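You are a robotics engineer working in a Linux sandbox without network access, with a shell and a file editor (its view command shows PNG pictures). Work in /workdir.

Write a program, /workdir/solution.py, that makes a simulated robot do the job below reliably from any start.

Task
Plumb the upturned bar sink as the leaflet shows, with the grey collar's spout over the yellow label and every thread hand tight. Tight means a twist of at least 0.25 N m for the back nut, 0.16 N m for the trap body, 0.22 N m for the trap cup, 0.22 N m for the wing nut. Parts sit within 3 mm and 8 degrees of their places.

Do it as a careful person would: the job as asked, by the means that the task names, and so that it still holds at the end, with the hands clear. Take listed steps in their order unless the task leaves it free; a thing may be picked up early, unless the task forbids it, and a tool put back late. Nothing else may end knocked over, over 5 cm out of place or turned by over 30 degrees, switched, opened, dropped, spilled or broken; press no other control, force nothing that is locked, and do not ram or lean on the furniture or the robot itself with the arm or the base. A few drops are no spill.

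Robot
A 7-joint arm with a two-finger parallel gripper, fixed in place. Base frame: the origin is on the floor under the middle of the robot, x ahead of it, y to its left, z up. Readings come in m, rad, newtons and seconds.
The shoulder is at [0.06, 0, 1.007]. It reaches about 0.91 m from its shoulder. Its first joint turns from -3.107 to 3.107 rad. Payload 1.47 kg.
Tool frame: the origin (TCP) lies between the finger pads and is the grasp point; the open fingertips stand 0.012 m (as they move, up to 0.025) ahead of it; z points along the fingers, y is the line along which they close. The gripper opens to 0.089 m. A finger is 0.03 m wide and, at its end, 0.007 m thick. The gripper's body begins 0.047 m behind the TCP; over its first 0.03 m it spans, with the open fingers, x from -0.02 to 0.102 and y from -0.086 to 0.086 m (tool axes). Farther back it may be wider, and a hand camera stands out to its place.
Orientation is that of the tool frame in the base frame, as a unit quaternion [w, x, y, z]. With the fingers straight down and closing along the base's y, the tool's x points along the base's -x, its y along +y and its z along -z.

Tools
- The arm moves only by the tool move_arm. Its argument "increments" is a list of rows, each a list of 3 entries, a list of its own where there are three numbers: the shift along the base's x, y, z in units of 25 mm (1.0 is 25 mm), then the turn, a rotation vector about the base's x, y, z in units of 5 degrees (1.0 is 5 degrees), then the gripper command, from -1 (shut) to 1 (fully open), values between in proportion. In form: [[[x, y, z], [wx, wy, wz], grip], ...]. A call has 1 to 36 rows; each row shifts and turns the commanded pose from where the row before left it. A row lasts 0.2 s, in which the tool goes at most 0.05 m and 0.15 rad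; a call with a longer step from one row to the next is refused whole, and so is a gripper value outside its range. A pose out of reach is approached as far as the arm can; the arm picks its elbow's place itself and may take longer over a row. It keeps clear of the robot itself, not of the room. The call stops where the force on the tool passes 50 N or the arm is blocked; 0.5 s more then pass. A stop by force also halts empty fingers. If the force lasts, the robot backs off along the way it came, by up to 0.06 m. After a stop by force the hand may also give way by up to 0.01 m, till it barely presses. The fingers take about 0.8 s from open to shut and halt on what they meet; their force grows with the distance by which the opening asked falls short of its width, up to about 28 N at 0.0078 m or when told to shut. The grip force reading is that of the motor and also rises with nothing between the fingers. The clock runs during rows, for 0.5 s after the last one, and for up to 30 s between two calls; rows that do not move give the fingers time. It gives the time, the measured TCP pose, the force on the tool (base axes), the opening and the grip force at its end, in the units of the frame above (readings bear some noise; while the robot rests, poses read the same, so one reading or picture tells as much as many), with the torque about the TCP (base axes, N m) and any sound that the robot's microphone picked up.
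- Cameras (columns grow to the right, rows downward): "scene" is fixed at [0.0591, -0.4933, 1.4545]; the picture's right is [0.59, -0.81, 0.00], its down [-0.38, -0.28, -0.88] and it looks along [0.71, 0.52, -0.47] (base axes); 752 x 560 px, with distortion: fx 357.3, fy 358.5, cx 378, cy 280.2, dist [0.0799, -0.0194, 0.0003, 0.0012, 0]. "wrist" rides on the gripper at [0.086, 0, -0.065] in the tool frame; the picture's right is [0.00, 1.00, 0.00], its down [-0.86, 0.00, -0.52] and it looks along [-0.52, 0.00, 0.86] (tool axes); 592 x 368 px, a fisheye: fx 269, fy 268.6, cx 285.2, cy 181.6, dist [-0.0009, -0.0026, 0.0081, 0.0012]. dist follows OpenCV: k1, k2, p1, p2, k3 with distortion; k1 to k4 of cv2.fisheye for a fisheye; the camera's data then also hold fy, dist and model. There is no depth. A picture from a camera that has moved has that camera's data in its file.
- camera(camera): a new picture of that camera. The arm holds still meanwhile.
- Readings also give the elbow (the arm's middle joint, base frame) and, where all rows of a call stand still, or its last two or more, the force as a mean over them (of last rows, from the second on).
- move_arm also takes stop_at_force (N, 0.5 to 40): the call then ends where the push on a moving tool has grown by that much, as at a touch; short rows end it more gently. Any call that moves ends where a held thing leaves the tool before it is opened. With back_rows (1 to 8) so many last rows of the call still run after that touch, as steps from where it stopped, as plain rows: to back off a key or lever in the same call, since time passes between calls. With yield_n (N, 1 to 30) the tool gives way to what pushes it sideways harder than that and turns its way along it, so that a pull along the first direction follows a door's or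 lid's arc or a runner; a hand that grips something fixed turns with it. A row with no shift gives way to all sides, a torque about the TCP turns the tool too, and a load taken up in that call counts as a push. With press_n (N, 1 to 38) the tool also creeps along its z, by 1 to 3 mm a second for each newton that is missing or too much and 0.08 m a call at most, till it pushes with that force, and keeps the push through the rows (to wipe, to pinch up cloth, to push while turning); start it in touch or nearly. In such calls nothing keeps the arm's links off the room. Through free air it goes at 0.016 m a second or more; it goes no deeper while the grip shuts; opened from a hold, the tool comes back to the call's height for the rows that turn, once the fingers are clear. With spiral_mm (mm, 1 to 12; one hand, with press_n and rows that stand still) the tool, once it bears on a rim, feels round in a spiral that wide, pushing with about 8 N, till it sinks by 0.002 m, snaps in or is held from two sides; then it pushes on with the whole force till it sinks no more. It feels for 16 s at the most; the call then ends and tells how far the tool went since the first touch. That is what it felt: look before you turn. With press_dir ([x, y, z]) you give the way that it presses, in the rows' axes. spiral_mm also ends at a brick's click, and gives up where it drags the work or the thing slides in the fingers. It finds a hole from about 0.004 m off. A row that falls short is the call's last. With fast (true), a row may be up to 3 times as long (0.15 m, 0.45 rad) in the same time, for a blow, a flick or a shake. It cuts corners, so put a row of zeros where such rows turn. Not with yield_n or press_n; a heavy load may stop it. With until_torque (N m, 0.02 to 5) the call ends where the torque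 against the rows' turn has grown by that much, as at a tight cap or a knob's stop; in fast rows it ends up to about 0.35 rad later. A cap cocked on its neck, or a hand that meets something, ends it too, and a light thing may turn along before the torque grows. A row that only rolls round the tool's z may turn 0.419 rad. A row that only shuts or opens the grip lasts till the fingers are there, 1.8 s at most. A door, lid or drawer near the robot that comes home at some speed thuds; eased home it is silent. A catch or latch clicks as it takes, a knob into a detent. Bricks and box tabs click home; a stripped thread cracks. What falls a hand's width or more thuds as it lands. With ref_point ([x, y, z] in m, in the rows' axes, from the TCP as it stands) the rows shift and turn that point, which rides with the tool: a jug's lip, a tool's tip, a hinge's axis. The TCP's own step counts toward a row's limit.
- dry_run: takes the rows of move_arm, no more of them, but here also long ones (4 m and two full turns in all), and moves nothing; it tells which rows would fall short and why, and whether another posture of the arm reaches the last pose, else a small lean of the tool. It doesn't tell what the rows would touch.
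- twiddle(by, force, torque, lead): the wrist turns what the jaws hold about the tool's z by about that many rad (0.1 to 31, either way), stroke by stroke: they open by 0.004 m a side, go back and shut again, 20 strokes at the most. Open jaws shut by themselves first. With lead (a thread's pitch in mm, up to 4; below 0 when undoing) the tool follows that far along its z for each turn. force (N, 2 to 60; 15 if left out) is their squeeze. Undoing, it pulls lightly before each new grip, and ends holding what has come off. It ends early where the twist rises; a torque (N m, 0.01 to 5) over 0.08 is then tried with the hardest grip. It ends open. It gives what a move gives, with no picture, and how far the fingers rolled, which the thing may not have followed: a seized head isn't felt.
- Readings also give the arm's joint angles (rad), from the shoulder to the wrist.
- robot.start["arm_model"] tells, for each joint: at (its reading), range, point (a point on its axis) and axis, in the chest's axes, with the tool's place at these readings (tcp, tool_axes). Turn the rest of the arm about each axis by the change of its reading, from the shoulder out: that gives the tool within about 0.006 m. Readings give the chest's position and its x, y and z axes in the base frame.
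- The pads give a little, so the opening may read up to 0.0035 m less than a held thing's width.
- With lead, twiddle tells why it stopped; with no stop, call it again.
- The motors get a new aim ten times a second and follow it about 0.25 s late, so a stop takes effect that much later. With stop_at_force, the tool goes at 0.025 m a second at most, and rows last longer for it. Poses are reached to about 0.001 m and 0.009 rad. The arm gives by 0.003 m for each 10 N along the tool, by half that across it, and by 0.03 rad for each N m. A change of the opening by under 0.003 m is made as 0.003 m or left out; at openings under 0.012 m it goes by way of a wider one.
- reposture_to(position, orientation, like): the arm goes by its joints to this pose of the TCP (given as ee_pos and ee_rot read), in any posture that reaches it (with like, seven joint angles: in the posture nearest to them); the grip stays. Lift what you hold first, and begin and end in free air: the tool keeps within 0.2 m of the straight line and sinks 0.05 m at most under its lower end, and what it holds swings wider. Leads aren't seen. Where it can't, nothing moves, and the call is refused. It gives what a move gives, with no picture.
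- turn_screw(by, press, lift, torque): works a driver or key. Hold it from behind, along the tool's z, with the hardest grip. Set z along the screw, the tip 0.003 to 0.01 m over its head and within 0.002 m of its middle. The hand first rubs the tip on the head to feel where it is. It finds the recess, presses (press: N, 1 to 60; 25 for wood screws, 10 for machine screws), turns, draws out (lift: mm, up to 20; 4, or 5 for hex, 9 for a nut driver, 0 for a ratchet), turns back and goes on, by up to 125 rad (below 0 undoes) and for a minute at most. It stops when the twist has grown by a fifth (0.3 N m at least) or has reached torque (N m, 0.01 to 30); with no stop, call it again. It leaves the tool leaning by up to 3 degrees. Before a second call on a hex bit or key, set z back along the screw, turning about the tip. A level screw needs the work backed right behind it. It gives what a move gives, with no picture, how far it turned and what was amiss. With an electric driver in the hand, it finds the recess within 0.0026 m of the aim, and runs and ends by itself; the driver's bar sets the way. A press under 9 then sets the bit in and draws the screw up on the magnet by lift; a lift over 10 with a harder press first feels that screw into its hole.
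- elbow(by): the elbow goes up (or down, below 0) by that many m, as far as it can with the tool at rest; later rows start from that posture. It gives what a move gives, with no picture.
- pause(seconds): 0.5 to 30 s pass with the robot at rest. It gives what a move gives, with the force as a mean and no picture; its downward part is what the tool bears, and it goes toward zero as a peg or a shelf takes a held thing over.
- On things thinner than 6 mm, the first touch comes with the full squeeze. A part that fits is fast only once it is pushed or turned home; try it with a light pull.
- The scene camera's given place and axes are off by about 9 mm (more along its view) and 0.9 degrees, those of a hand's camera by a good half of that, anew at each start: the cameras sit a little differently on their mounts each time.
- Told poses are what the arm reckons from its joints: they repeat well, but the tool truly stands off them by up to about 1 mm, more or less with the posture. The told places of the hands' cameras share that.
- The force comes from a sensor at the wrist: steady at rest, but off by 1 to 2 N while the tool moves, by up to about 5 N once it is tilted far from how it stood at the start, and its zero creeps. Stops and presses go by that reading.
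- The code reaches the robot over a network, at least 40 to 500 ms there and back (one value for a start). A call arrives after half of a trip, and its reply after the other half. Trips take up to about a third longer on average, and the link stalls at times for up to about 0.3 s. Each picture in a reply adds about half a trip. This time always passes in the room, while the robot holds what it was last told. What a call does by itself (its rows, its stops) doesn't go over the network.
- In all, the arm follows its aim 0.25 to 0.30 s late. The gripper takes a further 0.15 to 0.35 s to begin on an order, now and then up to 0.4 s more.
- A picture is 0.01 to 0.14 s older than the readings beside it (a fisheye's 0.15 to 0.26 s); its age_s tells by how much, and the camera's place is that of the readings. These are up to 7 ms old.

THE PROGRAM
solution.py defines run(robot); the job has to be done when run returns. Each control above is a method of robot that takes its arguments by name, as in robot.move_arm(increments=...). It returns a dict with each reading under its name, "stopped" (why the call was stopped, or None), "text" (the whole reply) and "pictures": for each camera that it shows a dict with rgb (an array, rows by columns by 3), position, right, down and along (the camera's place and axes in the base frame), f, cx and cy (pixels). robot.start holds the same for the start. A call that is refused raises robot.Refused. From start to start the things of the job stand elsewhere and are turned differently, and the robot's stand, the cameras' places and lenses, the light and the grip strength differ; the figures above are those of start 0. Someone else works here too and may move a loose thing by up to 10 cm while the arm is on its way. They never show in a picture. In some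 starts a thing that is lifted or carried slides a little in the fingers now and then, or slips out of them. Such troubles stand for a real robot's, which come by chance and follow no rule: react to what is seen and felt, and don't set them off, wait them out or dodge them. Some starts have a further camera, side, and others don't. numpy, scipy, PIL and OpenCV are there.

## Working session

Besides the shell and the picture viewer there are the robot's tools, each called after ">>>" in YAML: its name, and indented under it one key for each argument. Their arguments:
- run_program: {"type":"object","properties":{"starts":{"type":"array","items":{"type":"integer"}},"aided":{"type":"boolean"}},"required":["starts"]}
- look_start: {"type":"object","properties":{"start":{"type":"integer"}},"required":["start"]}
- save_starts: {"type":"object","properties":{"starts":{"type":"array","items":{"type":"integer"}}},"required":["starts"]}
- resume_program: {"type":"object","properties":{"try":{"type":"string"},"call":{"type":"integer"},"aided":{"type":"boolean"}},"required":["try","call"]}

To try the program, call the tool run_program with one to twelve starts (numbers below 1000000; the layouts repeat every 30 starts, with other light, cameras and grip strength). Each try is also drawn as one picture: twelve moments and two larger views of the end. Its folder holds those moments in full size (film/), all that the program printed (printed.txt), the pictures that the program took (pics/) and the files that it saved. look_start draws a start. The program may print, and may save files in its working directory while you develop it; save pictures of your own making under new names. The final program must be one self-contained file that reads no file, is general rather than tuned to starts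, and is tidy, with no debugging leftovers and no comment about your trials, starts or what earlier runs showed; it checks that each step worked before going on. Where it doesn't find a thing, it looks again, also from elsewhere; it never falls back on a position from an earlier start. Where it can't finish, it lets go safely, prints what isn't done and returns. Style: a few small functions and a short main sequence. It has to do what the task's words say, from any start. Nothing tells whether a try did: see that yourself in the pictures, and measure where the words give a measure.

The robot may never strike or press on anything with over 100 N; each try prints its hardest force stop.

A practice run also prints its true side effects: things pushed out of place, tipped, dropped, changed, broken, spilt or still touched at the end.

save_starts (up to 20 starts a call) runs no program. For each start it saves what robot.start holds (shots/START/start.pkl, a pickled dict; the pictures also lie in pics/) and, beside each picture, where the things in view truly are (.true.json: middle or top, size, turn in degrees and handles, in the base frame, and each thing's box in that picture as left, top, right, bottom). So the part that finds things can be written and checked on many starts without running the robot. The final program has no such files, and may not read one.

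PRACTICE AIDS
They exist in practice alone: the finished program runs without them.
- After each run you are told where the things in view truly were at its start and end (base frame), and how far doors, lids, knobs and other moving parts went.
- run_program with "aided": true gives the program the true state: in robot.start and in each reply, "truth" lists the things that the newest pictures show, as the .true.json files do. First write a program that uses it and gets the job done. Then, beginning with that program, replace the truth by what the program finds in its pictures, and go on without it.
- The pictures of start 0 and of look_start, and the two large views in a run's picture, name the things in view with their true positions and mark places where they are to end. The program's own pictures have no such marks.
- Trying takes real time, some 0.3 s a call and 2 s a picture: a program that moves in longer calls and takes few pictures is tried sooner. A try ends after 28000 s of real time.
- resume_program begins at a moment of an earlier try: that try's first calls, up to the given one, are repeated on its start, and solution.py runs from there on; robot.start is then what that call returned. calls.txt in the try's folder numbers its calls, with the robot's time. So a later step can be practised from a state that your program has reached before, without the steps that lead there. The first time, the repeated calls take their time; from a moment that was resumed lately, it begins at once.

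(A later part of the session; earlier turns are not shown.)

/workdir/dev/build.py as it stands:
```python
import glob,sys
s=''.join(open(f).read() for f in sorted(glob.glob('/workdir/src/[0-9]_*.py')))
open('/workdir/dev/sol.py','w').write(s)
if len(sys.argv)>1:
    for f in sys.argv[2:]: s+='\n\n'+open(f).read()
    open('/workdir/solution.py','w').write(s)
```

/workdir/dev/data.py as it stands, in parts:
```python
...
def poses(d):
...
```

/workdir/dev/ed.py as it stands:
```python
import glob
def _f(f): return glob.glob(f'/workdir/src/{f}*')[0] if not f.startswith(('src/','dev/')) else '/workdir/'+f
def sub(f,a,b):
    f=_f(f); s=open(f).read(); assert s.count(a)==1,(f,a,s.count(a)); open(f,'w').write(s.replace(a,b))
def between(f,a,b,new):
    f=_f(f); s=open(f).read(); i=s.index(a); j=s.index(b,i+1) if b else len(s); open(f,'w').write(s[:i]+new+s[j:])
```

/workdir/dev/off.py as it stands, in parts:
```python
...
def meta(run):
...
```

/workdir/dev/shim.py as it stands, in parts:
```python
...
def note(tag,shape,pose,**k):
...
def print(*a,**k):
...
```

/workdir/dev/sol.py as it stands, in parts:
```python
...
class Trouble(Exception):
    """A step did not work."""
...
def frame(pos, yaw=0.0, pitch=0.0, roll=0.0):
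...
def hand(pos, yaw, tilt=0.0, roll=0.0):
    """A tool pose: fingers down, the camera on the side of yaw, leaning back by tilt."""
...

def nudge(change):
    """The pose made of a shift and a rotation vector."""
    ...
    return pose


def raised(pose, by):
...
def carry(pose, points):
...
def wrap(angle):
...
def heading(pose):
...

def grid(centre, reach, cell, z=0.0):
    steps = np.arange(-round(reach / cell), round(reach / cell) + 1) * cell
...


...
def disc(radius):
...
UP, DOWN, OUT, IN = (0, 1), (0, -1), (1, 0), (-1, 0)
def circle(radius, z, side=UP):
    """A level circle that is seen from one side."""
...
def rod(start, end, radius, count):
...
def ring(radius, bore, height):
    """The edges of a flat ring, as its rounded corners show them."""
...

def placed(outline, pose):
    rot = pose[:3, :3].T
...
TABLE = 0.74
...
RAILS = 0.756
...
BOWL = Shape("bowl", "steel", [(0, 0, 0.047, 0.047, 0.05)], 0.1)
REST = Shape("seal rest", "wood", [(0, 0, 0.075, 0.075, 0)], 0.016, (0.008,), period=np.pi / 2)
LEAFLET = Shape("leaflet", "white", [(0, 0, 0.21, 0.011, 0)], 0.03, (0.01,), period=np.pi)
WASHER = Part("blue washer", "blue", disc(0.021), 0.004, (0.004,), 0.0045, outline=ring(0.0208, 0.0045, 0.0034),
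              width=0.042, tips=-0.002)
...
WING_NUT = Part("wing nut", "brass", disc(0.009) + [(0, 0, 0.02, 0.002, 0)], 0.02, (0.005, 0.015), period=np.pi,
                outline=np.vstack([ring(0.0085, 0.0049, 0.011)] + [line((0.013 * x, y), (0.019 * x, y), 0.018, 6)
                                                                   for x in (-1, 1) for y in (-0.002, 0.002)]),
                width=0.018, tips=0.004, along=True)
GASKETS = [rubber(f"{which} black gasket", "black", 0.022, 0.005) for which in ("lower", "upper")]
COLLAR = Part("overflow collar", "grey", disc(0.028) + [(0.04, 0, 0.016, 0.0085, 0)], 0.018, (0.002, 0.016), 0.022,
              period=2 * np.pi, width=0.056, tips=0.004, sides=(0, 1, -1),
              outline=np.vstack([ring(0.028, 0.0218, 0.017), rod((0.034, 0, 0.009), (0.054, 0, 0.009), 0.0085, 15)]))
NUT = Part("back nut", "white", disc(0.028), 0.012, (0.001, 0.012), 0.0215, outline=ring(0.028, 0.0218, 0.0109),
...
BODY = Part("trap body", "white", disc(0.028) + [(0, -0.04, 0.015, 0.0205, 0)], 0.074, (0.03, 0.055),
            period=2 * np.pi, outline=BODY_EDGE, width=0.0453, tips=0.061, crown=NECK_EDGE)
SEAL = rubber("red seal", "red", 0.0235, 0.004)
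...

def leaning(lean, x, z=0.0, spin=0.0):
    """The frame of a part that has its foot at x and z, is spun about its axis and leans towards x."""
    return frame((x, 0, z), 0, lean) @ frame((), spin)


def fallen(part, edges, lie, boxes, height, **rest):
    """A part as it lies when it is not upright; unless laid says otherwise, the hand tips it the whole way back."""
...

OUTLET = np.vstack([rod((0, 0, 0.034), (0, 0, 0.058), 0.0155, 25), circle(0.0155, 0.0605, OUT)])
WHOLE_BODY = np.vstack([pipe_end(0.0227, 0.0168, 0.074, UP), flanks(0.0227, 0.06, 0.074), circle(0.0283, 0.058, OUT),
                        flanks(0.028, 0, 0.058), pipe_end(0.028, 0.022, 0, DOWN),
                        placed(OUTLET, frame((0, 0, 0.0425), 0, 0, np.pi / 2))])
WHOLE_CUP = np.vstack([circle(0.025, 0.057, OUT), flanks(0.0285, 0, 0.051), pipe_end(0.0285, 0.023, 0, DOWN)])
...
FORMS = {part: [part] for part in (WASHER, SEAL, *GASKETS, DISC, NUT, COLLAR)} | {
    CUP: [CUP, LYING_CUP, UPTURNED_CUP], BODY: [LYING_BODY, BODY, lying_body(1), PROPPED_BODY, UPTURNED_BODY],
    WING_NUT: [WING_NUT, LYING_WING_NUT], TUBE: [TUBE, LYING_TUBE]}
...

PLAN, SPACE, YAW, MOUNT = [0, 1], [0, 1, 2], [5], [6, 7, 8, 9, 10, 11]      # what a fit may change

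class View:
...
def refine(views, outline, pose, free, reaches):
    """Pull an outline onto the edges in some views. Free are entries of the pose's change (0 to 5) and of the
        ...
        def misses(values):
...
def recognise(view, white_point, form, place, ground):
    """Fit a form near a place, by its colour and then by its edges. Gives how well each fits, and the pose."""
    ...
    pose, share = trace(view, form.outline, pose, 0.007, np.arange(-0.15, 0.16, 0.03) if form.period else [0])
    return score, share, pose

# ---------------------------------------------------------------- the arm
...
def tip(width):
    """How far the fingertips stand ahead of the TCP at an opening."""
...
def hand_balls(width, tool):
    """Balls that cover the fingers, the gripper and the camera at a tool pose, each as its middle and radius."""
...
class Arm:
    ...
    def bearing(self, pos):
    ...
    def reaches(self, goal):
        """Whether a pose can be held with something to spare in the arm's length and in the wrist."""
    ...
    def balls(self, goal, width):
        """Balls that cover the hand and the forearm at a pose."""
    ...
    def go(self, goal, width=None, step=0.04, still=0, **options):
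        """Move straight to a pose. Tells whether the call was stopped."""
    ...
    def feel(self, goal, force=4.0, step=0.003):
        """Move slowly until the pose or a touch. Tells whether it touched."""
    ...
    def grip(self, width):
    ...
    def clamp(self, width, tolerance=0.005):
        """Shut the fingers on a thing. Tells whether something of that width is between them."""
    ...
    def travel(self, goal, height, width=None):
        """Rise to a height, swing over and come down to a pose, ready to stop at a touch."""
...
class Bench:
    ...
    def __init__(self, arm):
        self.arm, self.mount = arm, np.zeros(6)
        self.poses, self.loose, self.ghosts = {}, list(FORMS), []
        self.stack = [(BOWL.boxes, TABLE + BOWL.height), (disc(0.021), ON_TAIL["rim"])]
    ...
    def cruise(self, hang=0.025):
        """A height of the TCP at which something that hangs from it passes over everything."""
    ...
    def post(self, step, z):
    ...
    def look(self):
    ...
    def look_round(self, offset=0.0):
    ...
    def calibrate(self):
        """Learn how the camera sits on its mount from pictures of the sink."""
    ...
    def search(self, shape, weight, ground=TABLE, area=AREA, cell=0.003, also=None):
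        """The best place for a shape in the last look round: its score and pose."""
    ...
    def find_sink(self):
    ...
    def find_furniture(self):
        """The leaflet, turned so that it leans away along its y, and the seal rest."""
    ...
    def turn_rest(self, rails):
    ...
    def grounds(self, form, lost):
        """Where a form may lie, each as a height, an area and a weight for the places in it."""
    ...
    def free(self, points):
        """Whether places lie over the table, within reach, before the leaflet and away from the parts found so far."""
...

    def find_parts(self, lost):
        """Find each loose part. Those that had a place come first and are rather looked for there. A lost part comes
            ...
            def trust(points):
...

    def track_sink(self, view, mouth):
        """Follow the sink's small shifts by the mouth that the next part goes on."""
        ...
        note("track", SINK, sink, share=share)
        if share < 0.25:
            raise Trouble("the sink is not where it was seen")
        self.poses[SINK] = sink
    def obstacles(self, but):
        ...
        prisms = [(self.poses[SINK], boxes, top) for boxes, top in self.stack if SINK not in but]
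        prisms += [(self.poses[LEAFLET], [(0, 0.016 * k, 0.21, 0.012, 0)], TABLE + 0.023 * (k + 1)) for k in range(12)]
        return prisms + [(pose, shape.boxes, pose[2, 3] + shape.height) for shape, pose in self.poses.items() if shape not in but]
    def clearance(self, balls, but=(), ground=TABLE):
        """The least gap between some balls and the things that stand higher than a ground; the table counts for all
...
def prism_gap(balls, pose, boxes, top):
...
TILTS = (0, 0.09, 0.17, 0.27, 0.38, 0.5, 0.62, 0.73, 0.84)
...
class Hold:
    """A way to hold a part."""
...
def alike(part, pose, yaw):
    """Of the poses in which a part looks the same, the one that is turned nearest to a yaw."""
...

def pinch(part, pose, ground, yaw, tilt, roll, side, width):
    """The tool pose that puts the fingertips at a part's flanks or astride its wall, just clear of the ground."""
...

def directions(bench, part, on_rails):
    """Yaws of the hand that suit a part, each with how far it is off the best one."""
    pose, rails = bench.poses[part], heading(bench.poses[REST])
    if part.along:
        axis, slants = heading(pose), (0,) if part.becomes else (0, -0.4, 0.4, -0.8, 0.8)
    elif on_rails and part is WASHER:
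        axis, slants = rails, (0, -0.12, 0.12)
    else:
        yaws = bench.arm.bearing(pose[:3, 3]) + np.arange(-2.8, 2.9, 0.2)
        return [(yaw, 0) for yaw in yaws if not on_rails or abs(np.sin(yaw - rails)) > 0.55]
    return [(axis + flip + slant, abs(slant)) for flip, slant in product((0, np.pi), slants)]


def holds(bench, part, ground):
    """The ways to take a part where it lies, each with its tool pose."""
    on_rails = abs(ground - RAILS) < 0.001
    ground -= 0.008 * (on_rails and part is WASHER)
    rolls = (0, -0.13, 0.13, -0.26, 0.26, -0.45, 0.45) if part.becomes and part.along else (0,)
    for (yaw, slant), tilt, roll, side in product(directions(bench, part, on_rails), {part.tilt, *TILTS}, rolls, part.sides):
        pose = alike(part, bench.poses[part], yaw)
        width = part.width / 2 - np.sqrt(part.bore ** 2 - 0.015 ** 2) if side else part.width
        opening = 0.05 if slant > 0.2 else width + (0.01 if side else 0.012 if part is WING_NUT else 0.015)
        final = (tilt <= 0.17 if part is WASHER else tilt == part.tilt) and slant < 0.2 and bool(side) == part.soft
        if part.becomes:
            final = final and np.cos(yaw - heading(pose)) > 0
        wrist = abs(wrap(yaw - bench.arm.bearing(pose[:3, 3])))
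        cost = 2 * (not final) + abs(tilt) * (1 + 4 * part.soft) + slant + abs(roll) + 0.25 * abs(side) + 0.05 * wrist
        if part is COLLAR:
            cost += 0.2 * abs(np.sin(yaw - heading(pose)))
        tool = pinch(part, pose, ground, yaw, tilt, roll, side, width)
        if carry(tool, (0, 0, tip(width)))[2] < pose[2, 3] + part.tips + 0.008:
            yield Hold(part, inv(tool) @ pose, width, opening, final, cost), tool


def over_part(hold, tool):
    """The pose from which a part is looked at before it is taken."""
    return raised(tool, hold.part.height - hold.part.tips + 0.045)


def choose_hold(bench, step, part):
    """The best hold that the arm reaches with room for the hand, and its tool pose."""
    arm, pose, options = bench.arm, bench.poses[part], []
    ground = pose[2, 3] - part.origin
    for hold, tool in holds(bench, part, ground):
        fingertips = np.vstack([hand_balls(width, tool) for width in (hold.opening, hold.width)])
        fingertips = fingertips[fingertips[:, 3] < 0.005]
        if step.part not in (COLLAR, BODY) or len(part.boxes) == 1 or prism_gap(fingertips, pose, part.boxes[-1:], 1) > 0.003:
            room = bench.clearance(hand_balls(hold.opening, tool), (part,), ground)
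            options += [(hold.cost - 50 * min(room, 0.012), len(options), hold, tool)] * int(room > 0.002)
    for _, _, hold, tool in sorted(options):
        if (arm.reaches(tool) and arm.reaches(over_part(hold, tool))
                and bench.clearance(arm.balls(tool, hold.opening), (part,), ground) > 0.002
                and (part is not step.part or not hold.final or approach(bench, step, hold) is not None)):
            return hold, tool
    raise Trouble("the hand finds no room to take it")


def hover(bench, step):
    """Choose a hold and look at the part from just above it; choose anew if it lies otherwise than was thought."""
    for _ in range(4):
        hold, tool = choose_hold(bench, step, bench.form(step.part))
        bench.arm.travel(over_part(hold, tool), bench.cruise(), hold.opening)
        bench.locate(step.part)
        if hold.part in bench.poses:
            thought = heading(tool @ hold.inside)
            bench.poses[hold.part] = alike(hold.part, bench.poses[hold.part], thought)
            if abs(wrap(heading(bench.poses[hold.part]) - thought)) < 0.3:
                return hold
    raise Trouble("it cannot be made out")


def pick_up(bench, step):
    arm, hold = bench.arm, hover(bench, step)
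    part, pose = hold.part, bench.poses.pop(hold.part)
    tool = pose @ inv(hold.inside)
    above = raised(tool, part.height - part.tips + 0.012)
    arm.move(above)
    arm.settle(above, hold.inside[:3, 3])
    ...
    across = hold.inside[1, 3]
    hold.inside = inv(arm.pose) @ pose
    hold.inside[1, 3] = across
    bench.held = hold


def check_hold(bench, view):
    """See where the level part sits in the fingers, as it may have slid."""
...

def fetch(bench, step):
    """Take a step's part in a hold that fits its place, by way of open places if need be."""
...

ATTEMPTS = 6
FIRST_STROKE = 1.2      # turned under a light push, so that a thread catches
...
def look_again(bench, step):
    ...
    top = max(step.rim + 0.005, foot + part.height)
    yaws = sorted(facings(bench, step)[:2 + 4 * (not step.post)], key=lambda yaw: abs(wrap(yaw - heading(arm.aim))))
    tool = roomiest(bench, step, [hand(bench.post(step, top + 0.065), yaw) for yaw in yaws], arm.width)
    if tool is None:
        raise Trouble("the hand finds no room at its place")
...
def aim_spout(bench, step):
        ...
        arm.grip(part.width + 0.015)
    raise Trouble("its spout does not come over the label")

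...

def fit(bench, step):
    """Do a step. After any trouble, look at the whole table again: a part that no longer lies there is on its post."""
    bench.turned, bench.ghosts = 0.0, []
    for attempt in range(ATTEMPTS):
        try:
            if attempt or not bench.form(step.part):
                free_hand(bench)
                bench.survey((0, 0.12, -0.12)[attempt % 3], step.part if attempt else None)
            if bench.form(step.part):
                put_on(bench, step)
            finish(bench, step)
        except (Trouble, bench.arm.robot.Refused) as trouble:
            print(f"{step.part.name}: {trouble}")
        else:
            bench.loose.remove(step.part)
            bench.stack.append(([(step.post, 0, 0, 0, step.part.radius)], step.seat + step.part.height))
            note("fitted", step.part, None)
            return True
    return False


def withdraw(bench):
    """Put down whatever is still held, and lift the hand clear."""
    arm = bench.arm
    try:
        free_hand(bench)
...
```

```bash
cd /workdir/dev; cat > p.py <<'E'
from ed import *
sub('1_','''              outline=np.vstack([ring(0.028, 0.0218, 0.017), rod((0.034, 0, 0.009), (0.054, 0, 0.009), 0.0085, 15)]))''',
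'''              outline=np.vstack([ring(0.028, 0.0218, 0.017), placed(stub(0.0085, 0.056, 15), leaning(np.pi / 2, 0, 0.009))]))''')
sub('1_','''def leaning(lean, x, z=0.0, spin=0.0):
    """The frame of a part that has its foot at x and z, is spun about its axis and leans towards x."""
    return frame((x, 0, z), 0, lean) @ frame((), spin)


''','')
sub('1_','''def nudge(change):''','''def leaning(lean, x, z=0.0, spin=0.0):
    """The frame of a thing that has its foot at x and z, is spun about its axis and leans towards x."""
    return frame((x, 0, z), 0, lean) @ frame((), spin)


def nudge(change):''')
sub('1_','''def placed(''','''def stub(radius, end, count):
    """A pipe that sticks out of a round part."""
    return np.vstack([rod((0, 0, 0.034), (0, 0, end - 0.002), radius, count), circle(radius, end, OUT)])


def placed(''')
sub('1_','OUTLET = np.vstack([rod((0, 0, 0.034), (0, 0, 0.058), 0.0155, 25), circle(0.0155, 0.0605, OUT)])\n','')
sub('1_','placed(OUTLET,','placed(stub(0.0155, 0.0605, 25),')
sub('1_','''disc(0.075, 0.075''' if 0 else '''[(0, 0, 0.075, 0.075, 0)], 0.016, (0.008,), period=np.pi / 2)''','''[(0, 0, 0.075, 0.075, 0)], 0.004, (0.008,), period=np.pi / 2)
REST_RAILS = [(0, y, 0.07, 0.003, 0) for y in (-0.05, -0.026, 0.026, 0.05)]''')
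sub('2_','''PLAN, SPACE, YAW, MOUNT = [0, 1], [0, 1, 2], [5], [6, 7, 8, 9, 10, 11]      # what a fit may change''','''PLAN, SPACE, SLANT, YAW, MOUNT = [0, 1], [0, 1, 2], [3, 4], [5], [6, 7, 8, 9, 10, 11]      # what a fit may change''')
sub('2_','''    return score, share, pose
''','''    if share < 0.55 and form.height < 0.02:
        askew = refine([view], form.outline, pose, SPACE + SLANT, (0.005, 0.004, 0.003, 0.002, 0.0013, 0.001))
        pose, share = askew if askew[1] > share + 0.15 else (pose, share)
    return score, share, pose
''')
sub('4_','self.poses, self.loose, self.ghosts = {}, list(FORMS), []','self.poses, self.loose, self.misses = {}, list(FORMS), []')
between('4_','    def find_parts(','    def track_sink','''    def find(self, forms, trust, lost=False):
        """Note the likeliest form and place of a part, if there is one."""
        options = [(*self.search(form, lambda p: self.free(p) * trust(p) * weight(p), ground, area), form)
                   for form in forms for ground, area, weight in self.grounds(form, lost)]
        score, pose, form = max(options, key=lambda option: option[0])
        note("survey", form, pose, score=score)
        if score > 0.15:
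            self.poses[form] = pose

    def find_parts(self, lost):
        """Find the loose parts but a lost one. Those that had a place come first and are rather looked for there."""
        known = {part: (form, self.poses.pop(form)[:3, 3]) for part in self.loose if (form := self.form(part))}
        for part in sorted(self.loose, key=lambda part: part not in known):
            form, place = known.get(part, (FORMS[part][0], 0))
            if part is not lost:
                self.find([form], lambda p: 1 + 0.7 * (norm(points_in_plan(p - place), axis=-1) < 0.012))

    def find_lost(self, part):
        """Look for a part in every form and also on top of things, but less where it has been missed."""
        self.poses.pop(self.form(part), None)
        self.find(FORMS[part], lambda p: 0.5 ** sum(norm((p - place)[..., :2], axis=-1) < 0.025 for place, _ in self.misses), True)
        return self.form(part)

    def survey(self, offset, lost):
        self.look_round(offset)
        self.find_sink()
        if not self.mount.any():
            self.calibrate()
        first = REST not in self.poses
        self.find_furniture()
        self.find_parts(lost)
        if first and all(part in self.poses for part in GASKETS):
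            between = self.poses[GASKETS[0]] - self.poses[GASKETS[1]]
            self.turn_rest(np.arctan2(between[1, 3], between[0, 3]))

    def locate(self, part):
        """Look closely at a part under the hand: in which form and where does it lie?"""
        view, thought = self.look(), self.form(part)
        pose = self.poses.pop(thought)
        options = [(*recognise(view, self.white_point, form, pose[:2, 3], pose[2, 3] - thought.origin), form) for form in FORMS[part]]
        score, share, pose, form = max(options, key=lambda o: o[0] * o[1] * (1.2 if o[3] is thought else 1))
        note("locate", form, pose, score=score, share=share, slant=np.degrees(slant_of(pose)), form=FORMS[part].index(form), all=[o[:2] for o in options])
        if score < 0.15 or share < 0.35:
            raise Trouble("it is not where it was seen")
        self.poses[form] = pose

''')
sub('4_','norm(points_in_plan(p - place), axis=-1)','norm((p - place)[..., :2], axis=-1)')
sub('4_','''        prisms += [(self.poses[LEAFLET]''','''        prisms += [(self.poses[REST], REST_RAILS, RAILS)] * (REST not in but)
        prisms += [(self.poses[LEAFLET]''')
sub('1_','''def grid(''','''def slant_of(pose):
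    return np.arcsin(min(norm(pose[2, :2]), 1))


def grid(''')
between('5_','def pinch(','def directions(','''def pinch(point, ground, yaw, tilt, roll, width):
    """The tool pose that puts the fingertips at a point, or as near to it as the ground lets them."""
    edge = min(0.015, 0.0025 / max(np.sin(tilt), 0.01))
    lowest = ground + 0.001 + edge * abs(np.sin(tilt)) + (width / 2 + 0.015) * abs(np.sin(roll))
    return hand((*point[:2], max(point[2], lowest)), yaw, tilt, roll) @ frame((0.015 - edge, 0, -tip(width)))


''')
between('5_','def directions(','def over_part','''def directions(bench, part, on_rails):
    """Yaws of the hand that suit a part, each with how far it is off the best one."""
    pose, rails = bench.poses[part], heading(bench.poses[REST])
    if part.along:
        axis, skews = heading(pose), (0,) if part.becomes else (0, -0.4, 0.4, -0.8, 0.8)
    elif on_rails and part is WASHER:
        axis, skews = rails, (0, -0.12, 0.12)
    else:
        yaws = bench.arm.bearing(pose[:3, 3]) + np.arange(-2.8, 2.9, 0.2)
        return [(yaw, 0) for yaw in yaws if not on_rails or abs(np.sin(yaw - rails)) > 0.55]
    return [(axis + flip + skew, abs(skew)) for flip, skew in product((0, np.pi), skews)]


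def holds(bench, part, ground):
    """The ways to take a part where it lies, each with its tool pose. A part that lies askew is best taken by its
    highest wall or across its level width."""
    on_rails = ground == RAILS
    ground -= 0.008 * (on_rails and part is WASHER)
    rolls = (0, -0.13, 0.13, -0.26, 0.26, -0.45, 0.45) if part.becomes and part.along else (0,)
    for (yaw, skew), tilt, roll, side in product(directions(bench, part, on_rails), {part.tilt, *TILTS}, rolls, part.sides):
        pose = alike(part, bench.poses[part], yaw)
        across = (pose @ frame((), yaw - heading(pose)))[:3, 1]
        width = part.width / 2 - np.sqrt(part.bore ** 2 - 0.015 ** 2) if side else part.width
        opening = 0.05 if skew > 0.2 else width + (0.01 if side else 0.012 if part is WING_NUT else 0.015)
        point = carry(pose, (part.grip_x, 0, part.tips)) + side * (part.width - width) / 2 * across
        tool = pinch(point, ground, yaw, tilt, roll, width)
        if carry(tool, (0, 0, tip(width)))[2] > point[2] + 0.008:
            continue
        final = (tilt <= 0.17 if part is WASHER else tilt == part.tilt) and skew < 0.2 and bool(side) == part.soft
        final = final and slant_of(pose) < 0.001 and (not part.becomes or np.cos(yaw - heading(pose)) > 0)
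        cost = 2 * (not final) + abs(tilt) * (1 + 4 * part.soft) + skew + abs(roll) + 0.25 * abs(side)
        cost += 0.05 * abs(wrap(yaw - bench.arm.bearing(point))) + 8 * (-side * across[2] if side else abs(across[2]))
        cost += 0.2 * abs(np.sin(yaw - heading(pose))) * (part is COLLAR)
        cost += 0.5 * sum(norm(point - place) < 0.04 and np.cos(yaw - tried) > 0.8 for place, tried in bench.misses)
        yield Hold(part, inv(tool) @ pose, width, opening, final, cost), tool


''')
between('5_','def choose_hold(','def pick_up','''def choose_hold(bench, step, part):
    """The best hold that the arm reaches with room for the hand, and its tool pose."""
    arm, pose, options = bench.arm, bench.poses[part], []
    ground = max(round(pose[2, 3] - part.origin - part.radius * np.sin(slant_of(pose)), 4), TABLE)
    but = (part, REST) if part.soft else (part,)
    for hold, tool in holds(bench, part, ground):
        fingertips = np.vstack([hand_balls(width, tool) for width in (hold.opening, hold.width)])
        fingertips = fingertips[fingertips[:, 3] < 0.005]
        if step.part not in (COLLAR, BODY) or len(part.boxes) == 1 or prism_gap(fingertips, pose, part.boxes[-1:], 1) > 0.003:
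            room = bench.clearance(hand_balls(hold.opening, tool), but, ground)
            options += [(hold.cost - 50 * min(room, 0.012), len(options), hold, tool)] * int(room > 0.002)
    for _, _, hold, tool in sorted(options):
        if (arm.reaches(tool) and arm.reaches(over_part(hold, tool))
                and bench.clearance(arm.balls(tool, hold.opening), but, ground) > 0.002
                and (part is not step.part or not hold.final or approach(bench, step, hold) is not None)):
            return hold, tool
    raise Trouble("the hand finds no room to take it")


def hover(bench, step):
    """Choose a hold and look at the part from just above it; choose anew if it lies otherwise than was thought."""
    for _ in range(4):
        hold, tool = choose_hold(bench, step, bench.form(step.part))
        bench.arm.travel(over_part(hold, tool), bench.cruise(), hold.opening)
        bench.locate(step.part)
        if hold.part in bench.poses:
            thought = tool @ hold.inside
            pose = bench.poses[hold.part] = alike(hold.part, bench.poses[hold.part], heading(thought))
            if abs(wrap(heading(pose) - heading(thought))) < 0.3 and norm((pose - thought)[2] * (1, 1, 0, 30)) < 0.15:
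                return hold, frame(pose[:3, 3], wrap(heading(pose) - heading(thought))) @ frame(-thought[:3, 3]) @ tool
    raise Trouble("it cannot be made out")


''')
sub('5_','''    arm, hold = bench.arm, hover(bench, step)
    part, pose = hold.part, bench.poses.pop(hold.part)
    tool = pose @ inv(hold.inside)
    above = raised(tool, part.height - part.tips + 0.012)
''','''    arm, (hold, tool) = bench.arm, hover(bench, step)
    part, pose = hold.part, bench.poses.pop(hold.part)
    bench.misses.append((pose[:3, 3], heading(tool)))
    above = raised(tool, part.height - part.tips + 0.012)
''')
sub('5_','''    bench.held = hold

''','''    bench.held = hold
    bench.misses.pop()

''')
sub('5_','''def fetch(''','''def seek(bench, step):
    """Look closely at the likeliest places of a lost part. Tells whether it is at one of them."""
    for _ in range(3):
        if not bench.find_lost(step.part):
            break
        place = bench.poses[bench.form(step.part)][:3, 3]
        try:
            return bool(hover(bench, step))
        except Trouble:
            bench.misses.append((place, np.nan))
    bench.poses.pop(bench.form(step.part), None)
    return False


def fetch(''')
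sub('6_','''    yaws = sorted(facings(bench, step)[:2 + 4 * (not step.post)], key=lambda yaw: abs(wrap(yaw - heading(arm.aim))))
    tool = roomiest(bench, step, [hand(bench.post(step, top + 0.065), yaw) for yaw in yaws], arm.width)
''','''    tool = roomiest(bench, step, [hand(bench.post(step, top + 0.065), yaw) for yaw in facings(bench, step)], arm.width)
''')
between('6_','        if share < 0.25:\n            raise Trouble("it is not on its seat")','    raise Trouble("its spout','''        if arm.feel(grip @ frame((), -off)) or not arm.clamp(part.width) or share < 0.25:
            raise Trouble("it is not on its seat")
        arm.roll(off, 0.05)
        arm.grip(part.width + 0.015)
        if abs(off) < 0.05:
            return
''')
between('6_','def fit(','def withdraw','''def fit(bench, step):
    """Do a step. After any trouble, look at the whole table again. A part that was let go on its post is twice taken
    to be there, and so is one that lies nowhere else."""
    bench.turned, bench.misses, on_post = 0.0, [], 0
    for attempt in range(ATTEMPTS):
        try:
            if attempt or not bench.form(step.part):
                free_hand(bench)
                bench.survey((0, 0.12, -0.12)[attempt % 3], step.part if attempt else None)
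            if not on_post and (bench.form(step.part) or seek(bench, step)):
                put_on(bench, step)
                on_post = 2
            finish(bench, step)
        except (Trouble, bench.arm.robot.Refused) as trouble:
            print(f"{step.part.name}: {trouble}")
            on_post = max(on_post - 1, 0)
        else:
            bench.loose.remove(step.part)
            bench.stack.append(([(step.post, 0, 0, 0, step.part.radius)], step.seat + step.part.height))
            note("fitted", step.part, None)
            return True
    return False


''')
sub('6_','ATTEMPTS = 6','ATTEMPTS = 8')
E
python3 p.py; cd ..; python3 dev/build.py; cd dev; python3 t6.py 0 1 2 3 4 8; python3 - <<'E'
from off import *
M={m['n']:m for m in meta('039_start189')}
for n in (513,547,580,613,642,675):
    m=M[n]; t=[t for t in m['truth'] if t['name']=='red seal'][0]
    sc,sh,p=recognise(view(m),m['white'],SEAL,np.array(t['centre'][:2])+0.002,RAILS); print(n,sc,sh,np.round(1000*(carry(p,(0,0,0.002))-t['centre']),1),np.degrees(slant_of(p)),t['tilt'],np.round(p[2,:2],2))
E
```

```text
{0: [0.97, 0.13, -1.82], 2: [0.77, 0.16, -1.64], 3: [0.9, 0.2, -1.5], 7: [0.86, 0.25, -1.59], 8: [0.85, 0.12, -1.43], 11: [0.92, 0.1, -1.48], 15: [0.94, 0.0, -1.48], 17: [0.86, 0.17, -1.88], 21: [0.95, 0.19, -1.36], 25: [0.96, 0.22, -1.76], 28: [0.97, 0.16, -1.5], 29: [0.98, 0.09, -1.5]}
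0 wash/0/11>8 disc/0/17>13 nut/0/13>1 gaskW/0/38>190 coll/0/23>144 gaskW/0/62>190 nut*/15/67 body*/0/16 sealW/0/87>244 tube/0/43>230 cup/0/79>253 3
1 wash/0/11>8 disc/0/71>13 nut/0/74>1 gaskW/0/31>186 coll*/36/26 gaskW/0/57>186 nut*/5/30 body/0/86 sealW/0/87>236 tube/0/63>246 cup*/5/101 5
2 wash/0/11>8 disc/0/31>13 nut/0/37>1 gaskW/0/37>188 coll*/5/52 gaskW/0/61>174 nut/0/28>164 body/0/13 sealW/0/87>222 tube/0/46>221 cup/0/33>234 3
3 wash/0/11>8 disc/0/66>13 nut/0/19>1 gaskW/0/37>191 coll*/10/46 gaskW/0/58>174 nut/0/17>164 body/0/13 sealW/0/69>246 tube/0/64>252 cup/0/102>271 3
4 wash/0/10>8 disc/0/31>13 nut*/36/12 gaskW/0/38>181 coll*/5/25 gaskW/0/23>208 nut*/5/31 body/0/27 sealW/0/87>232 tube/0/75>242 cup/0/102>263 3
8 wash/0/10>8 disc/0/29>13 nut/0/53>1 gaskW/0/37>206 coll/0/36>168 gaskW/0/54>206 nut*/22/59 body/0/14 sealW/0/87>253 tube/0/79>249 cup/0/67>262 3
513 0.3997932727618656 0.6569767441860465 [0.4 0.4 0. ] 0.0 0 [0. 0.]
547 0.23994890428588914 0.6459627329192547 [-0.1  0.1 -0.2] 17.99180709282368 159 [ 0.01 -0.31]
580 0.2726091271441898 0.676829268292683 [-0.1  0.3  0.1] 16.030714560655877 161 [-0.01 -0.28]
613 0.27656392696422344 0.7134146341463414 [-0.2  0.6  0.3] 16.302118111036496 161 [ 0.   -0.28]
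642 0.2740949338334328 0.6975308641975309 [-0.3  0.1 -0.2] 17.331447637075097 161 [ 0.01 -0.3 ]
675 0.2739458100146758 0.6956521739130435 [-0.2 -0.1 -0.3] 17.27899123223033 161 [-0.01 -0.3 ]
```

```bash
cd /workdir/dev; cat > p.py <<'E'
from ed import *
sub('5_','''    hold.inside = inv(arm.pose) @ pose
    hold.inside[1, 3] = across''','''    hold.inside = inv(arm.pose) @ frame(pose[:3, 3], heading(pose))
    hold.inside[1, 3] = across''')
E
python3 p.py; cat > drops.py <<'E'

_pick2=pick_up; _dropped=set(); _rng=np.random.default_rng()
_ODDS={'blue washer':.6,'clamp disc':.2,'wing nut':.7,'lower black gasket':.5,'upper black gasket':.3,'overflow collar':.2,'back nut':.2,'trap body':.5,'red seal':.5,'dip tube':.7,'trap cup':.7}
def pick_up(bench,step):
    _pick2(bench,step); name=step.part.name
    if name not in _dropped:
        _dropped.add(name)
        if _rng.random()<_ODDS[name]:
            arm=bench.arm; h=_rng.uniform(0.03,0.1); d=_rng.uniform(-0.015,0.015,2)
            arm.go(raised(arm.aim,0.02)); arm.go(frame(d)@raised(arm.aim,h-0.02)); w=arm.width; arm.grip(bench.held.opening+0.004); arm.go(raised(arm.aim,0.03)); arm.grip(w)
            raise Trouble(f'INJECTED DROP {h:.2f}')
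E
cd ..; python3 dev/build.py x dev/shim.py dev/drops.py
```

```text
(no output)
```

>>> run_program:
  starts: [192,193,194,195,196,218]
  aided: true

```text
start 192: the program ran to its end; ended at 1615 s after 755 calls; force stops 0; side effects: none; picture: runs/040_start192/film.png
truly, at the start (base frame, m): bar sink middle [0.477, 0.195, 0.818], turned -90.0 degrees; black gasket middle [0.476, 0.499, 0.758], turned -86.0 degrees; overflow collar middle [0.662, 0.351, 0.749], turned -65.0 degrees; black gasket middle [0.482, 0.423, 0.758], turned -86.0 degrees; dip tube middle [0.62, 0.003, 0.777], turned 39.0 degrees; red seal middle [0.552, 0.505, 0.758], turned -86.0 degrees; blue washer middle [0.558, 0.429, 0.758], turned -86.0 degrees; clamp disc middle [0.65, 0.128, 0.744], turned -113.0 degrees; back nut middle [0.686, 0.226, 0.746], turned 24.0 degrees; trap body middle [0.521, -0.037, 0.765], turned -71.0 degrees; trap cup middle [0.465, -0.142, 0.768], turned 85.0 degrees; wing nut middle [0.536, -0.119, 0.75], turned 147.0 degrees
truly, at the end (base frame, m): bar sink middle [0.477, 0.195, 0.818], turned -90.0 degrees; black gasket middle [0.477, 0.231, 0.865], turned -109.0 degrees; overflow collar middle [0.477, 0.244, 0.854], turned -91.0 degrees; black gasket middle [0.477, 0.23, 0.842], turned -104.0 degrees; dip tube middle [0.622, 0.004, 0.777], turned 38.0 degrees; red seal middle [0.553, 0.505, 0.758], turned -85.0 degrees; clamp disc middle [0.477, 0.086, 0.752], turned 145.0 degrees; back nut middle [0.477, 0.23, 0.874], turned 91.0 degrees; trap body middle [0.573, -0.025, 0.777], turned -24.0 degrees; trap cup middle [0.465, -0.142, 0.768], turned 85.0 degrees; wing nut middle [0.477, 0.085, 0.767], turned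 102.0 degrees; seal rest middle [0.518, 0.464, 0.748], turned -85.0 degrees
blue washer: INJECTED DROP 0.04
wing nut: INJECTED DROP 0.06
trap body: INJECTED DROP 0.04
trap body: the sink is not where it was seen
trap body: it found no way there; nothing moved
trap body: it is not on its place
trap body: the sink is not where it was seen
trap body: it found no way there; nothing moved
trap body: the sink is not where it was seen
trap body: the sink is not where it was seen
Not done: trap body, red seal, dip tube, trap cup

start 193: the program ran to its end; ended at 1445 s after 888 calls; force stops 0; side effects: none; picture: runs/040_start193/film.png
truly, at the start (base frame, m): bar sink middle [0.495, 0.162, 0.818], turned -7.0 degrees; black gasket middle [0.516, 0.444, 0.758], turned -102.0 degrees; overflow collar middle [0.721, 0.333, 0.749], turned 113.0 degrees; black gasket middle [0.5, 0.369, 0.758], turned -102.0 degrees; dip tube middle [0.519, -0.238, 0.777], turned -22.0 degrees; red seal middle [0.59, 0.428, 0.758], turned -102.0 degrees; blue washer middle [0.574, 0.354, 0.758], turned -102.0 degrees; clamp disc middle [0.705, -0.193, 0.744], turned 42.0 degrees; back nut middle [0.503, 0.574, 0.746], turned 108.0 degrees; trap body middle [0.552, -0.14, 0.765], turned 14.0 degrees; trap cup middle [0.721, -0.026, 0.768], turned -16.0 degrees; wing nut middle [0.373, -0.08, 0.75], turned 27.0 degrees; seal rest middle [0.545, 0.399, 0.748], turned -102.0 degrees
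truly, at the end (base frame, m): bar sink middle [0.495, 0.161, 0.818], turned -7.0 degrees; black gasket middle [0.46, 0.166, 0.865], turned -125.0 degrees; overflow collar middle [0.447, 0.167, 0.854], turned -8.0 degrees; black gasket middle [0.461, 0.165, 0.842], turned -118.0 degrees; dip tube middle [0.519, -0.238, 0.777], turned -22.0 degrees; red seal middle [0.493, 0.445, 0.755], turned -5.0 degrees; clamp disc middle [0.604, 0.148, 0.752], turned 52.0 degrees; back nut middle [0.46, 0.165, 0.874], turned 24.0 degrees; trap body middle [0.459, 0.181, 0.92], turned 6.0 degrees; trap cup middle [0.721, -0.026, 0.768], turned -16.0 degrees; wing nut middle [0.604, 0.148, 0.767], turned 24.0 degrees; seal rest middle [0.544, 0.399, 0.748], turned -102.0 degrees
blue washer: INJECTED DROP 0.04
back nut: a move was stopped (the held thing left the tool; the commanded pose is now the measured one)
red seal: a move was stopped (the held thing left the tool; the commanded pose is now the measured one)
red seal: it is not on its post
red seal: it is not on its post
red seal: it is not on its post
red seal: it is not on its post
red seal: it is not on its post
red seal: it is not on its post
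red seal: it is not on its post
Not done: red seal, dip tube, trap cup

start 194: the program ran to its end; ended at 885 s after 572 calls; force stops 0; side effects: none; picture: runs/040_start194/film.png
truly, at the start (base frame, m): bar sink middle [0.46, 0.238, 0.818], turned -86.0 degrees; black gasket middle [0.388, 0.559, 0.758], turned -87.0 degrees; overflow collar middle [0.709, 0.523, 0.749], turned -28.0 degrees; black gasket middle [0.391, 0.484, 0.758], turned -87.0 degrees; dip tube middle [0.541, -0.162, 0.777], turned -19.0 degrees; red seal middle [0.464, 0.563, 0.758], turned -87.0 degrees; blue washer middle [0.467, 0.487, 0.758], turned -87.0 degrees; clamp disc middle [0.465, -0.041, 0.744], turned 72.0 degrees; back nut middle [0.581, 0.498, 0.746], turned -122.0 degrees; trap body middle [0.631, -0.062, 0.765], turned 104.0 degrees; trap cup middle [0.343, -0.014, 0.768], turned 170.0 degrees; wing nut middle [0.646, 0.188, 0.75], turned 145.0 degrees; waste leaflet middle [0.865, 0.198, 0.873], turned -106.0 degrees
truly, at the end (base frame, m): bar sink middle [0.46, 0.238, 0.818], turned -86.0 degrees; black gasket middle [0.388, 0.56, 0.758], turned -88.0 degrees; overflow collar middle [0.709, 0.523, 0.749], turned -28.0 degrees; black gasket middle [0.365, 0.485, 0.754], turned -83.0 degrees; dip tube middle [0.541, -0.162, 0.777], turned -19.0 degrees; red seal middle [0.464, 0.563, 0.758], turned -88.0 degrees; clamp disc middle [0.469, 0.128, 0.752], turned -10.0 degrees; back nut middle [0.581, 0.498, 0.746], turned -122.0 degrees; trap body middle [0.631, -0.062, 0.765], turned 104.0 degrees; trap cup middle [0.343, -0.014, 0.768], turned 170.0 degrees; wing nut middle [0.468, 0.128, 0.767], turned 115.0 degrees; seal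 rest middle [0.427, 0.523, 0.748], turned -88.0 degrees; waste leaflet middle [0.865, 0.198, 0.873], turned -106.0 degrees
clamp disc: INJECTED DROP 0.09
wing nut: INJECTED DROP 0.04
lower black gasket: INJECTED DROP 0.06
lower black gasket: it is not on its post
lower black gasket: it is not on its post
lower black gasket: it is not on its post
lower black gasket: it is not on its post
lower black gasket: it is not on its post
lower black gasket: it is not on its post
lower black gasket: it is not on its post
Not done: lower black gasket, overflow collar, upper black gasket, back nut, trap body, red seal, dip tube, trap cup

start 195: the program ran to its end; ended at 463 s after 291 calls; force stops 0; side effects: none; picture: runs/040_start195/film.png
truly, at the start (base frame, m): bar sink middle [0.513, 0.097, 0.818], turned -93.0 degrees; black gasket middle [0.506, 0.398, 0.758], turned -91.0 degrees; overflow collar middle [0.751, 0.256, 0.749], turned -171.0 degrees; black gasket middle [0.504, 0.322, 0.758], turned -91.0 degrees; dip tube middle [0.684, 0.032, 0.777], turned -122.0 degrees; red seal middle [0.582, 0.397, 0.758], turned -91.0 degrees; blue washer middle [0.58, 0.321, 0.758], turned -91.0 degrees; clamp disc middle [0.73, 0.165, 0.744], turned -34.0 degrees; back nut middle [0.732, 0.426, 0.746], turned 62.0 degrees; trap body middle [0.559, -0.365, 0.765], turned -19.0 degrees; trap cup middle [0.66, -0.162, 0.768], turned 65.0 degrees; wing nut middle [0.715, -0.048, 0.75], turned -75.0 degrees
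truly, at the end (base frame, m): bar sink middle [0.513, 0.097, 0.818], turned -92.0 degrees; black gasket middle [0.506, 0.398, 0.758], turned -91.0 degrees; overflow collar middle [0.751, 0.256, 0.749], turned -171.0 degrees; black gasket middle [0.505, 0.322, 0.758], turned -91.0 degrees; dip tube middle [0.684, 0.032, 0.777], turned -122.0 degrees; red seal middle [0.582, 0.397, 0.758], turned -91.0 degrees; blue washer middle [0.565, 0.309, 0.758], turned -91.0 degrees; clamp disc middle [0.73, 0.165, 0.744], turned -34.0 degrees; back nut middle [0.732, 0.426, 0.746], turned 62.0 degrees; trap body middle [0.559, -0.365, 0.765], turned -19.0 degrees; trap cup middle [0.66, -0.162, 0.768], turned 65.0 degrees; wing nut middle [0.715, -0.048, 0.75], turned -75.0 degrees
blue washer: INJECTED DROP 0.08
blue washer: it is not on its post
blue washer: it is not on its post
blue washer: it is not on its post
blue washer: it is not on its post
blue washer: it is not on its post
blue washer: it is not on its post
blue washer: it is not on its post
Not done: blue washer, clamp disc, wing nut, lower black gasket, overflow collar, upper black gasket, back nut, trap body, red seal, dip tube, trap cup

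start 196: the program ran to its end; ended at 1045 s after 599 calls; force stops 0; side effects: waste gasket2 on the floor; picture: runs/040_start196/film.png
truly, at the start (base frame, m): bar sink middle [0.492, 0.126, 0.818], turned -78.0 degrees; black gasket middle [0.498, 0.465, 0.758], turned -103.0 degrees; overflow collar middle [0.709, 0.185, 0.749], turned -65.0 degrees; black gasket middle [0.481, 0.391, 0.758], turned -103.0 degrees; dip tube middle [0.75, 0.078, 0.777], turned 85.0 degrees; red seal middle [0.572, 0.448, 0.758], turned -103.0 degrees; blue washer middle [0.555, 0.373, 0.758], turned -103.0 degrees; clamp disc middle [0.545, -0.182, 0.744], turned -126.0 degrees; back nut middle [0.728, 0.445, 0.746], turned -134.0 degrees; trap body middle [0.438, -0.261, 0.765], turned 166.0 degrees; trap cup middle [0.659, -0.209, 0.768], turned 89.0 degrees; wing nut middle [0.682, -0.031, 0.75], turned 129.0 degrees
truly, at the end (base frame, m): bar sink middle [0.492, 0.126, 0.818], turned -79.0 degrees; black gasket middle [0.498, 0.465, 0.758], turned -103.0 degrees; overflow collar middle [0.709, 0.185, 0.749], turned -65.0 degrees; dip tube middle [0.75, 0.078, 0.777], turned 85.0 degrees; red seal middle [0.572, 0.447, 0.758], turned -103.0 degrees; clamp disc middle [0.514, 0.018, 0.752], turned 176.0 degrees; back nut middle [0.728, 0.445, 0.746], turned -134.0 degrees; trap body middle [0.438, -0.261, 0.765], turned 166.0 degrees; trap cup middle [0.659, -0.209, 0.768], turned 89.0 degrees; wing nut middle [0.514, 0.018, 0.767], turned -73.0 degrees; seal rest middle [0.526, 0.419, 0.748], turned -103.0 degrees
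blue washer: INJECTED DROP 0.07
clamp disc: the hand did not get through (stopped in row 5: the held thing left the tool; the commanded pose is now the measured one)
wing nut: INJECTED DROP 0.05
lower black gasket: a move was stopped (the held thing left the tool; the commanded pose is now the measured one)
lower black gasket: it is not on its post
lower black gasket: it is not on its post
lower black gasket: it is not on its post
lower black gasket: it is not on its post
lower black gasket: it is not on its post
lower black gasket: it is not on its post
lower black gasket: it is not on its post
Not done: lower black gasket, overflow collar, upper black gasket, back nut, trap body, red seal, dip tube, trap cup

start 218: the program ran to its end; ended at 1544 s after 761 calls; force stops 0; side effects: none; picture: runs/040_start218/film.png
truly, at the start (base frame, m): bar sink middle [0.454, 0.063, 0.818], turned -168.0 degrees; black gasket middle [0.376, 0.346, 0.758], turned -73.0 degrees; overflow collar middle [0.632, 0.299, 0.749], turned 40.0 degrees; black gasket middle [0.399, 0.273, 0.758], turned -73.0 degrees; dip tube middle [0.696, -0.173, 0.777], turned -43.0 degrees; red seal middle [0.449, 0.368, 0.758], turned -73.0 degrees; blue washer middle [0.472, 0.296, 0.758], turned -73.0 degrees; clamp disc middle [0.679, 0.007, 0.744], turned -151.0 degrees; back nut middle [0.715, 0.448, 0.746], turned -3.0 degrees; trap body middle [0.458, -0.172, 0.765], turned -108.0 degrees; trap cup middle [0.574, -0.154, 0.768], turned 168.0 degrees; wing nut middle [0.535, -0.288, 0.75], turned 146.0 degrees; seal rest middle [0.424, 0.321, 0.748], turned -73.0 degrees
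truly, at the end (base frame, m): bar sink middle [0.453, 0.063, 0.818], turned -168.0 degrees; black gasket middle [0.488, 0.071, 0.842], turned -119.0 degrees; overflow collar middle [0.5, 0.073, 0.854], turned -168.0 degrees; black gasket middle [0.488, 0.071, 0.865], turned -103.0 degrees; dip tube middle [0.696, -0.173, 0.777], turned -43.0 degrees; red seal middle [0.449, 0.368, 0.758], turned -73.0 degrees; clamp disc middle [0.346, 0.04, 0.752], turned 51.0 degrees; back nut middle [0.487, 0.071, 0.874], turned -95.0 degrees; trap body middle [0.476, -0.157, 0.765], turned -136.0 degrees; trap cup middle [0.574, -0.154, 0.768], turned 168.0 degrees; wing nut middle [0.345, 0.04, 0.767], turned -152.0 degrees
wing nut: the hand did not get through (stopped in row 1: the held thing left the tool; the commanded pose is now the measured one)
lower black gasket: INJECTED DROP 0.07
trap body: INJECTED DROP 0.05
trap body: the hand finds no room to take it
trap body: the sink is not where it was seen
trap body: the sink is not where it was seen
trap body: the sink is not where it was seen
trap body: it is not on its place
trap body: the sink is not where it was seen
trap body: it found no way there; nothing moved
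Not done: trap body, red seal, dip tube, trap cup
```

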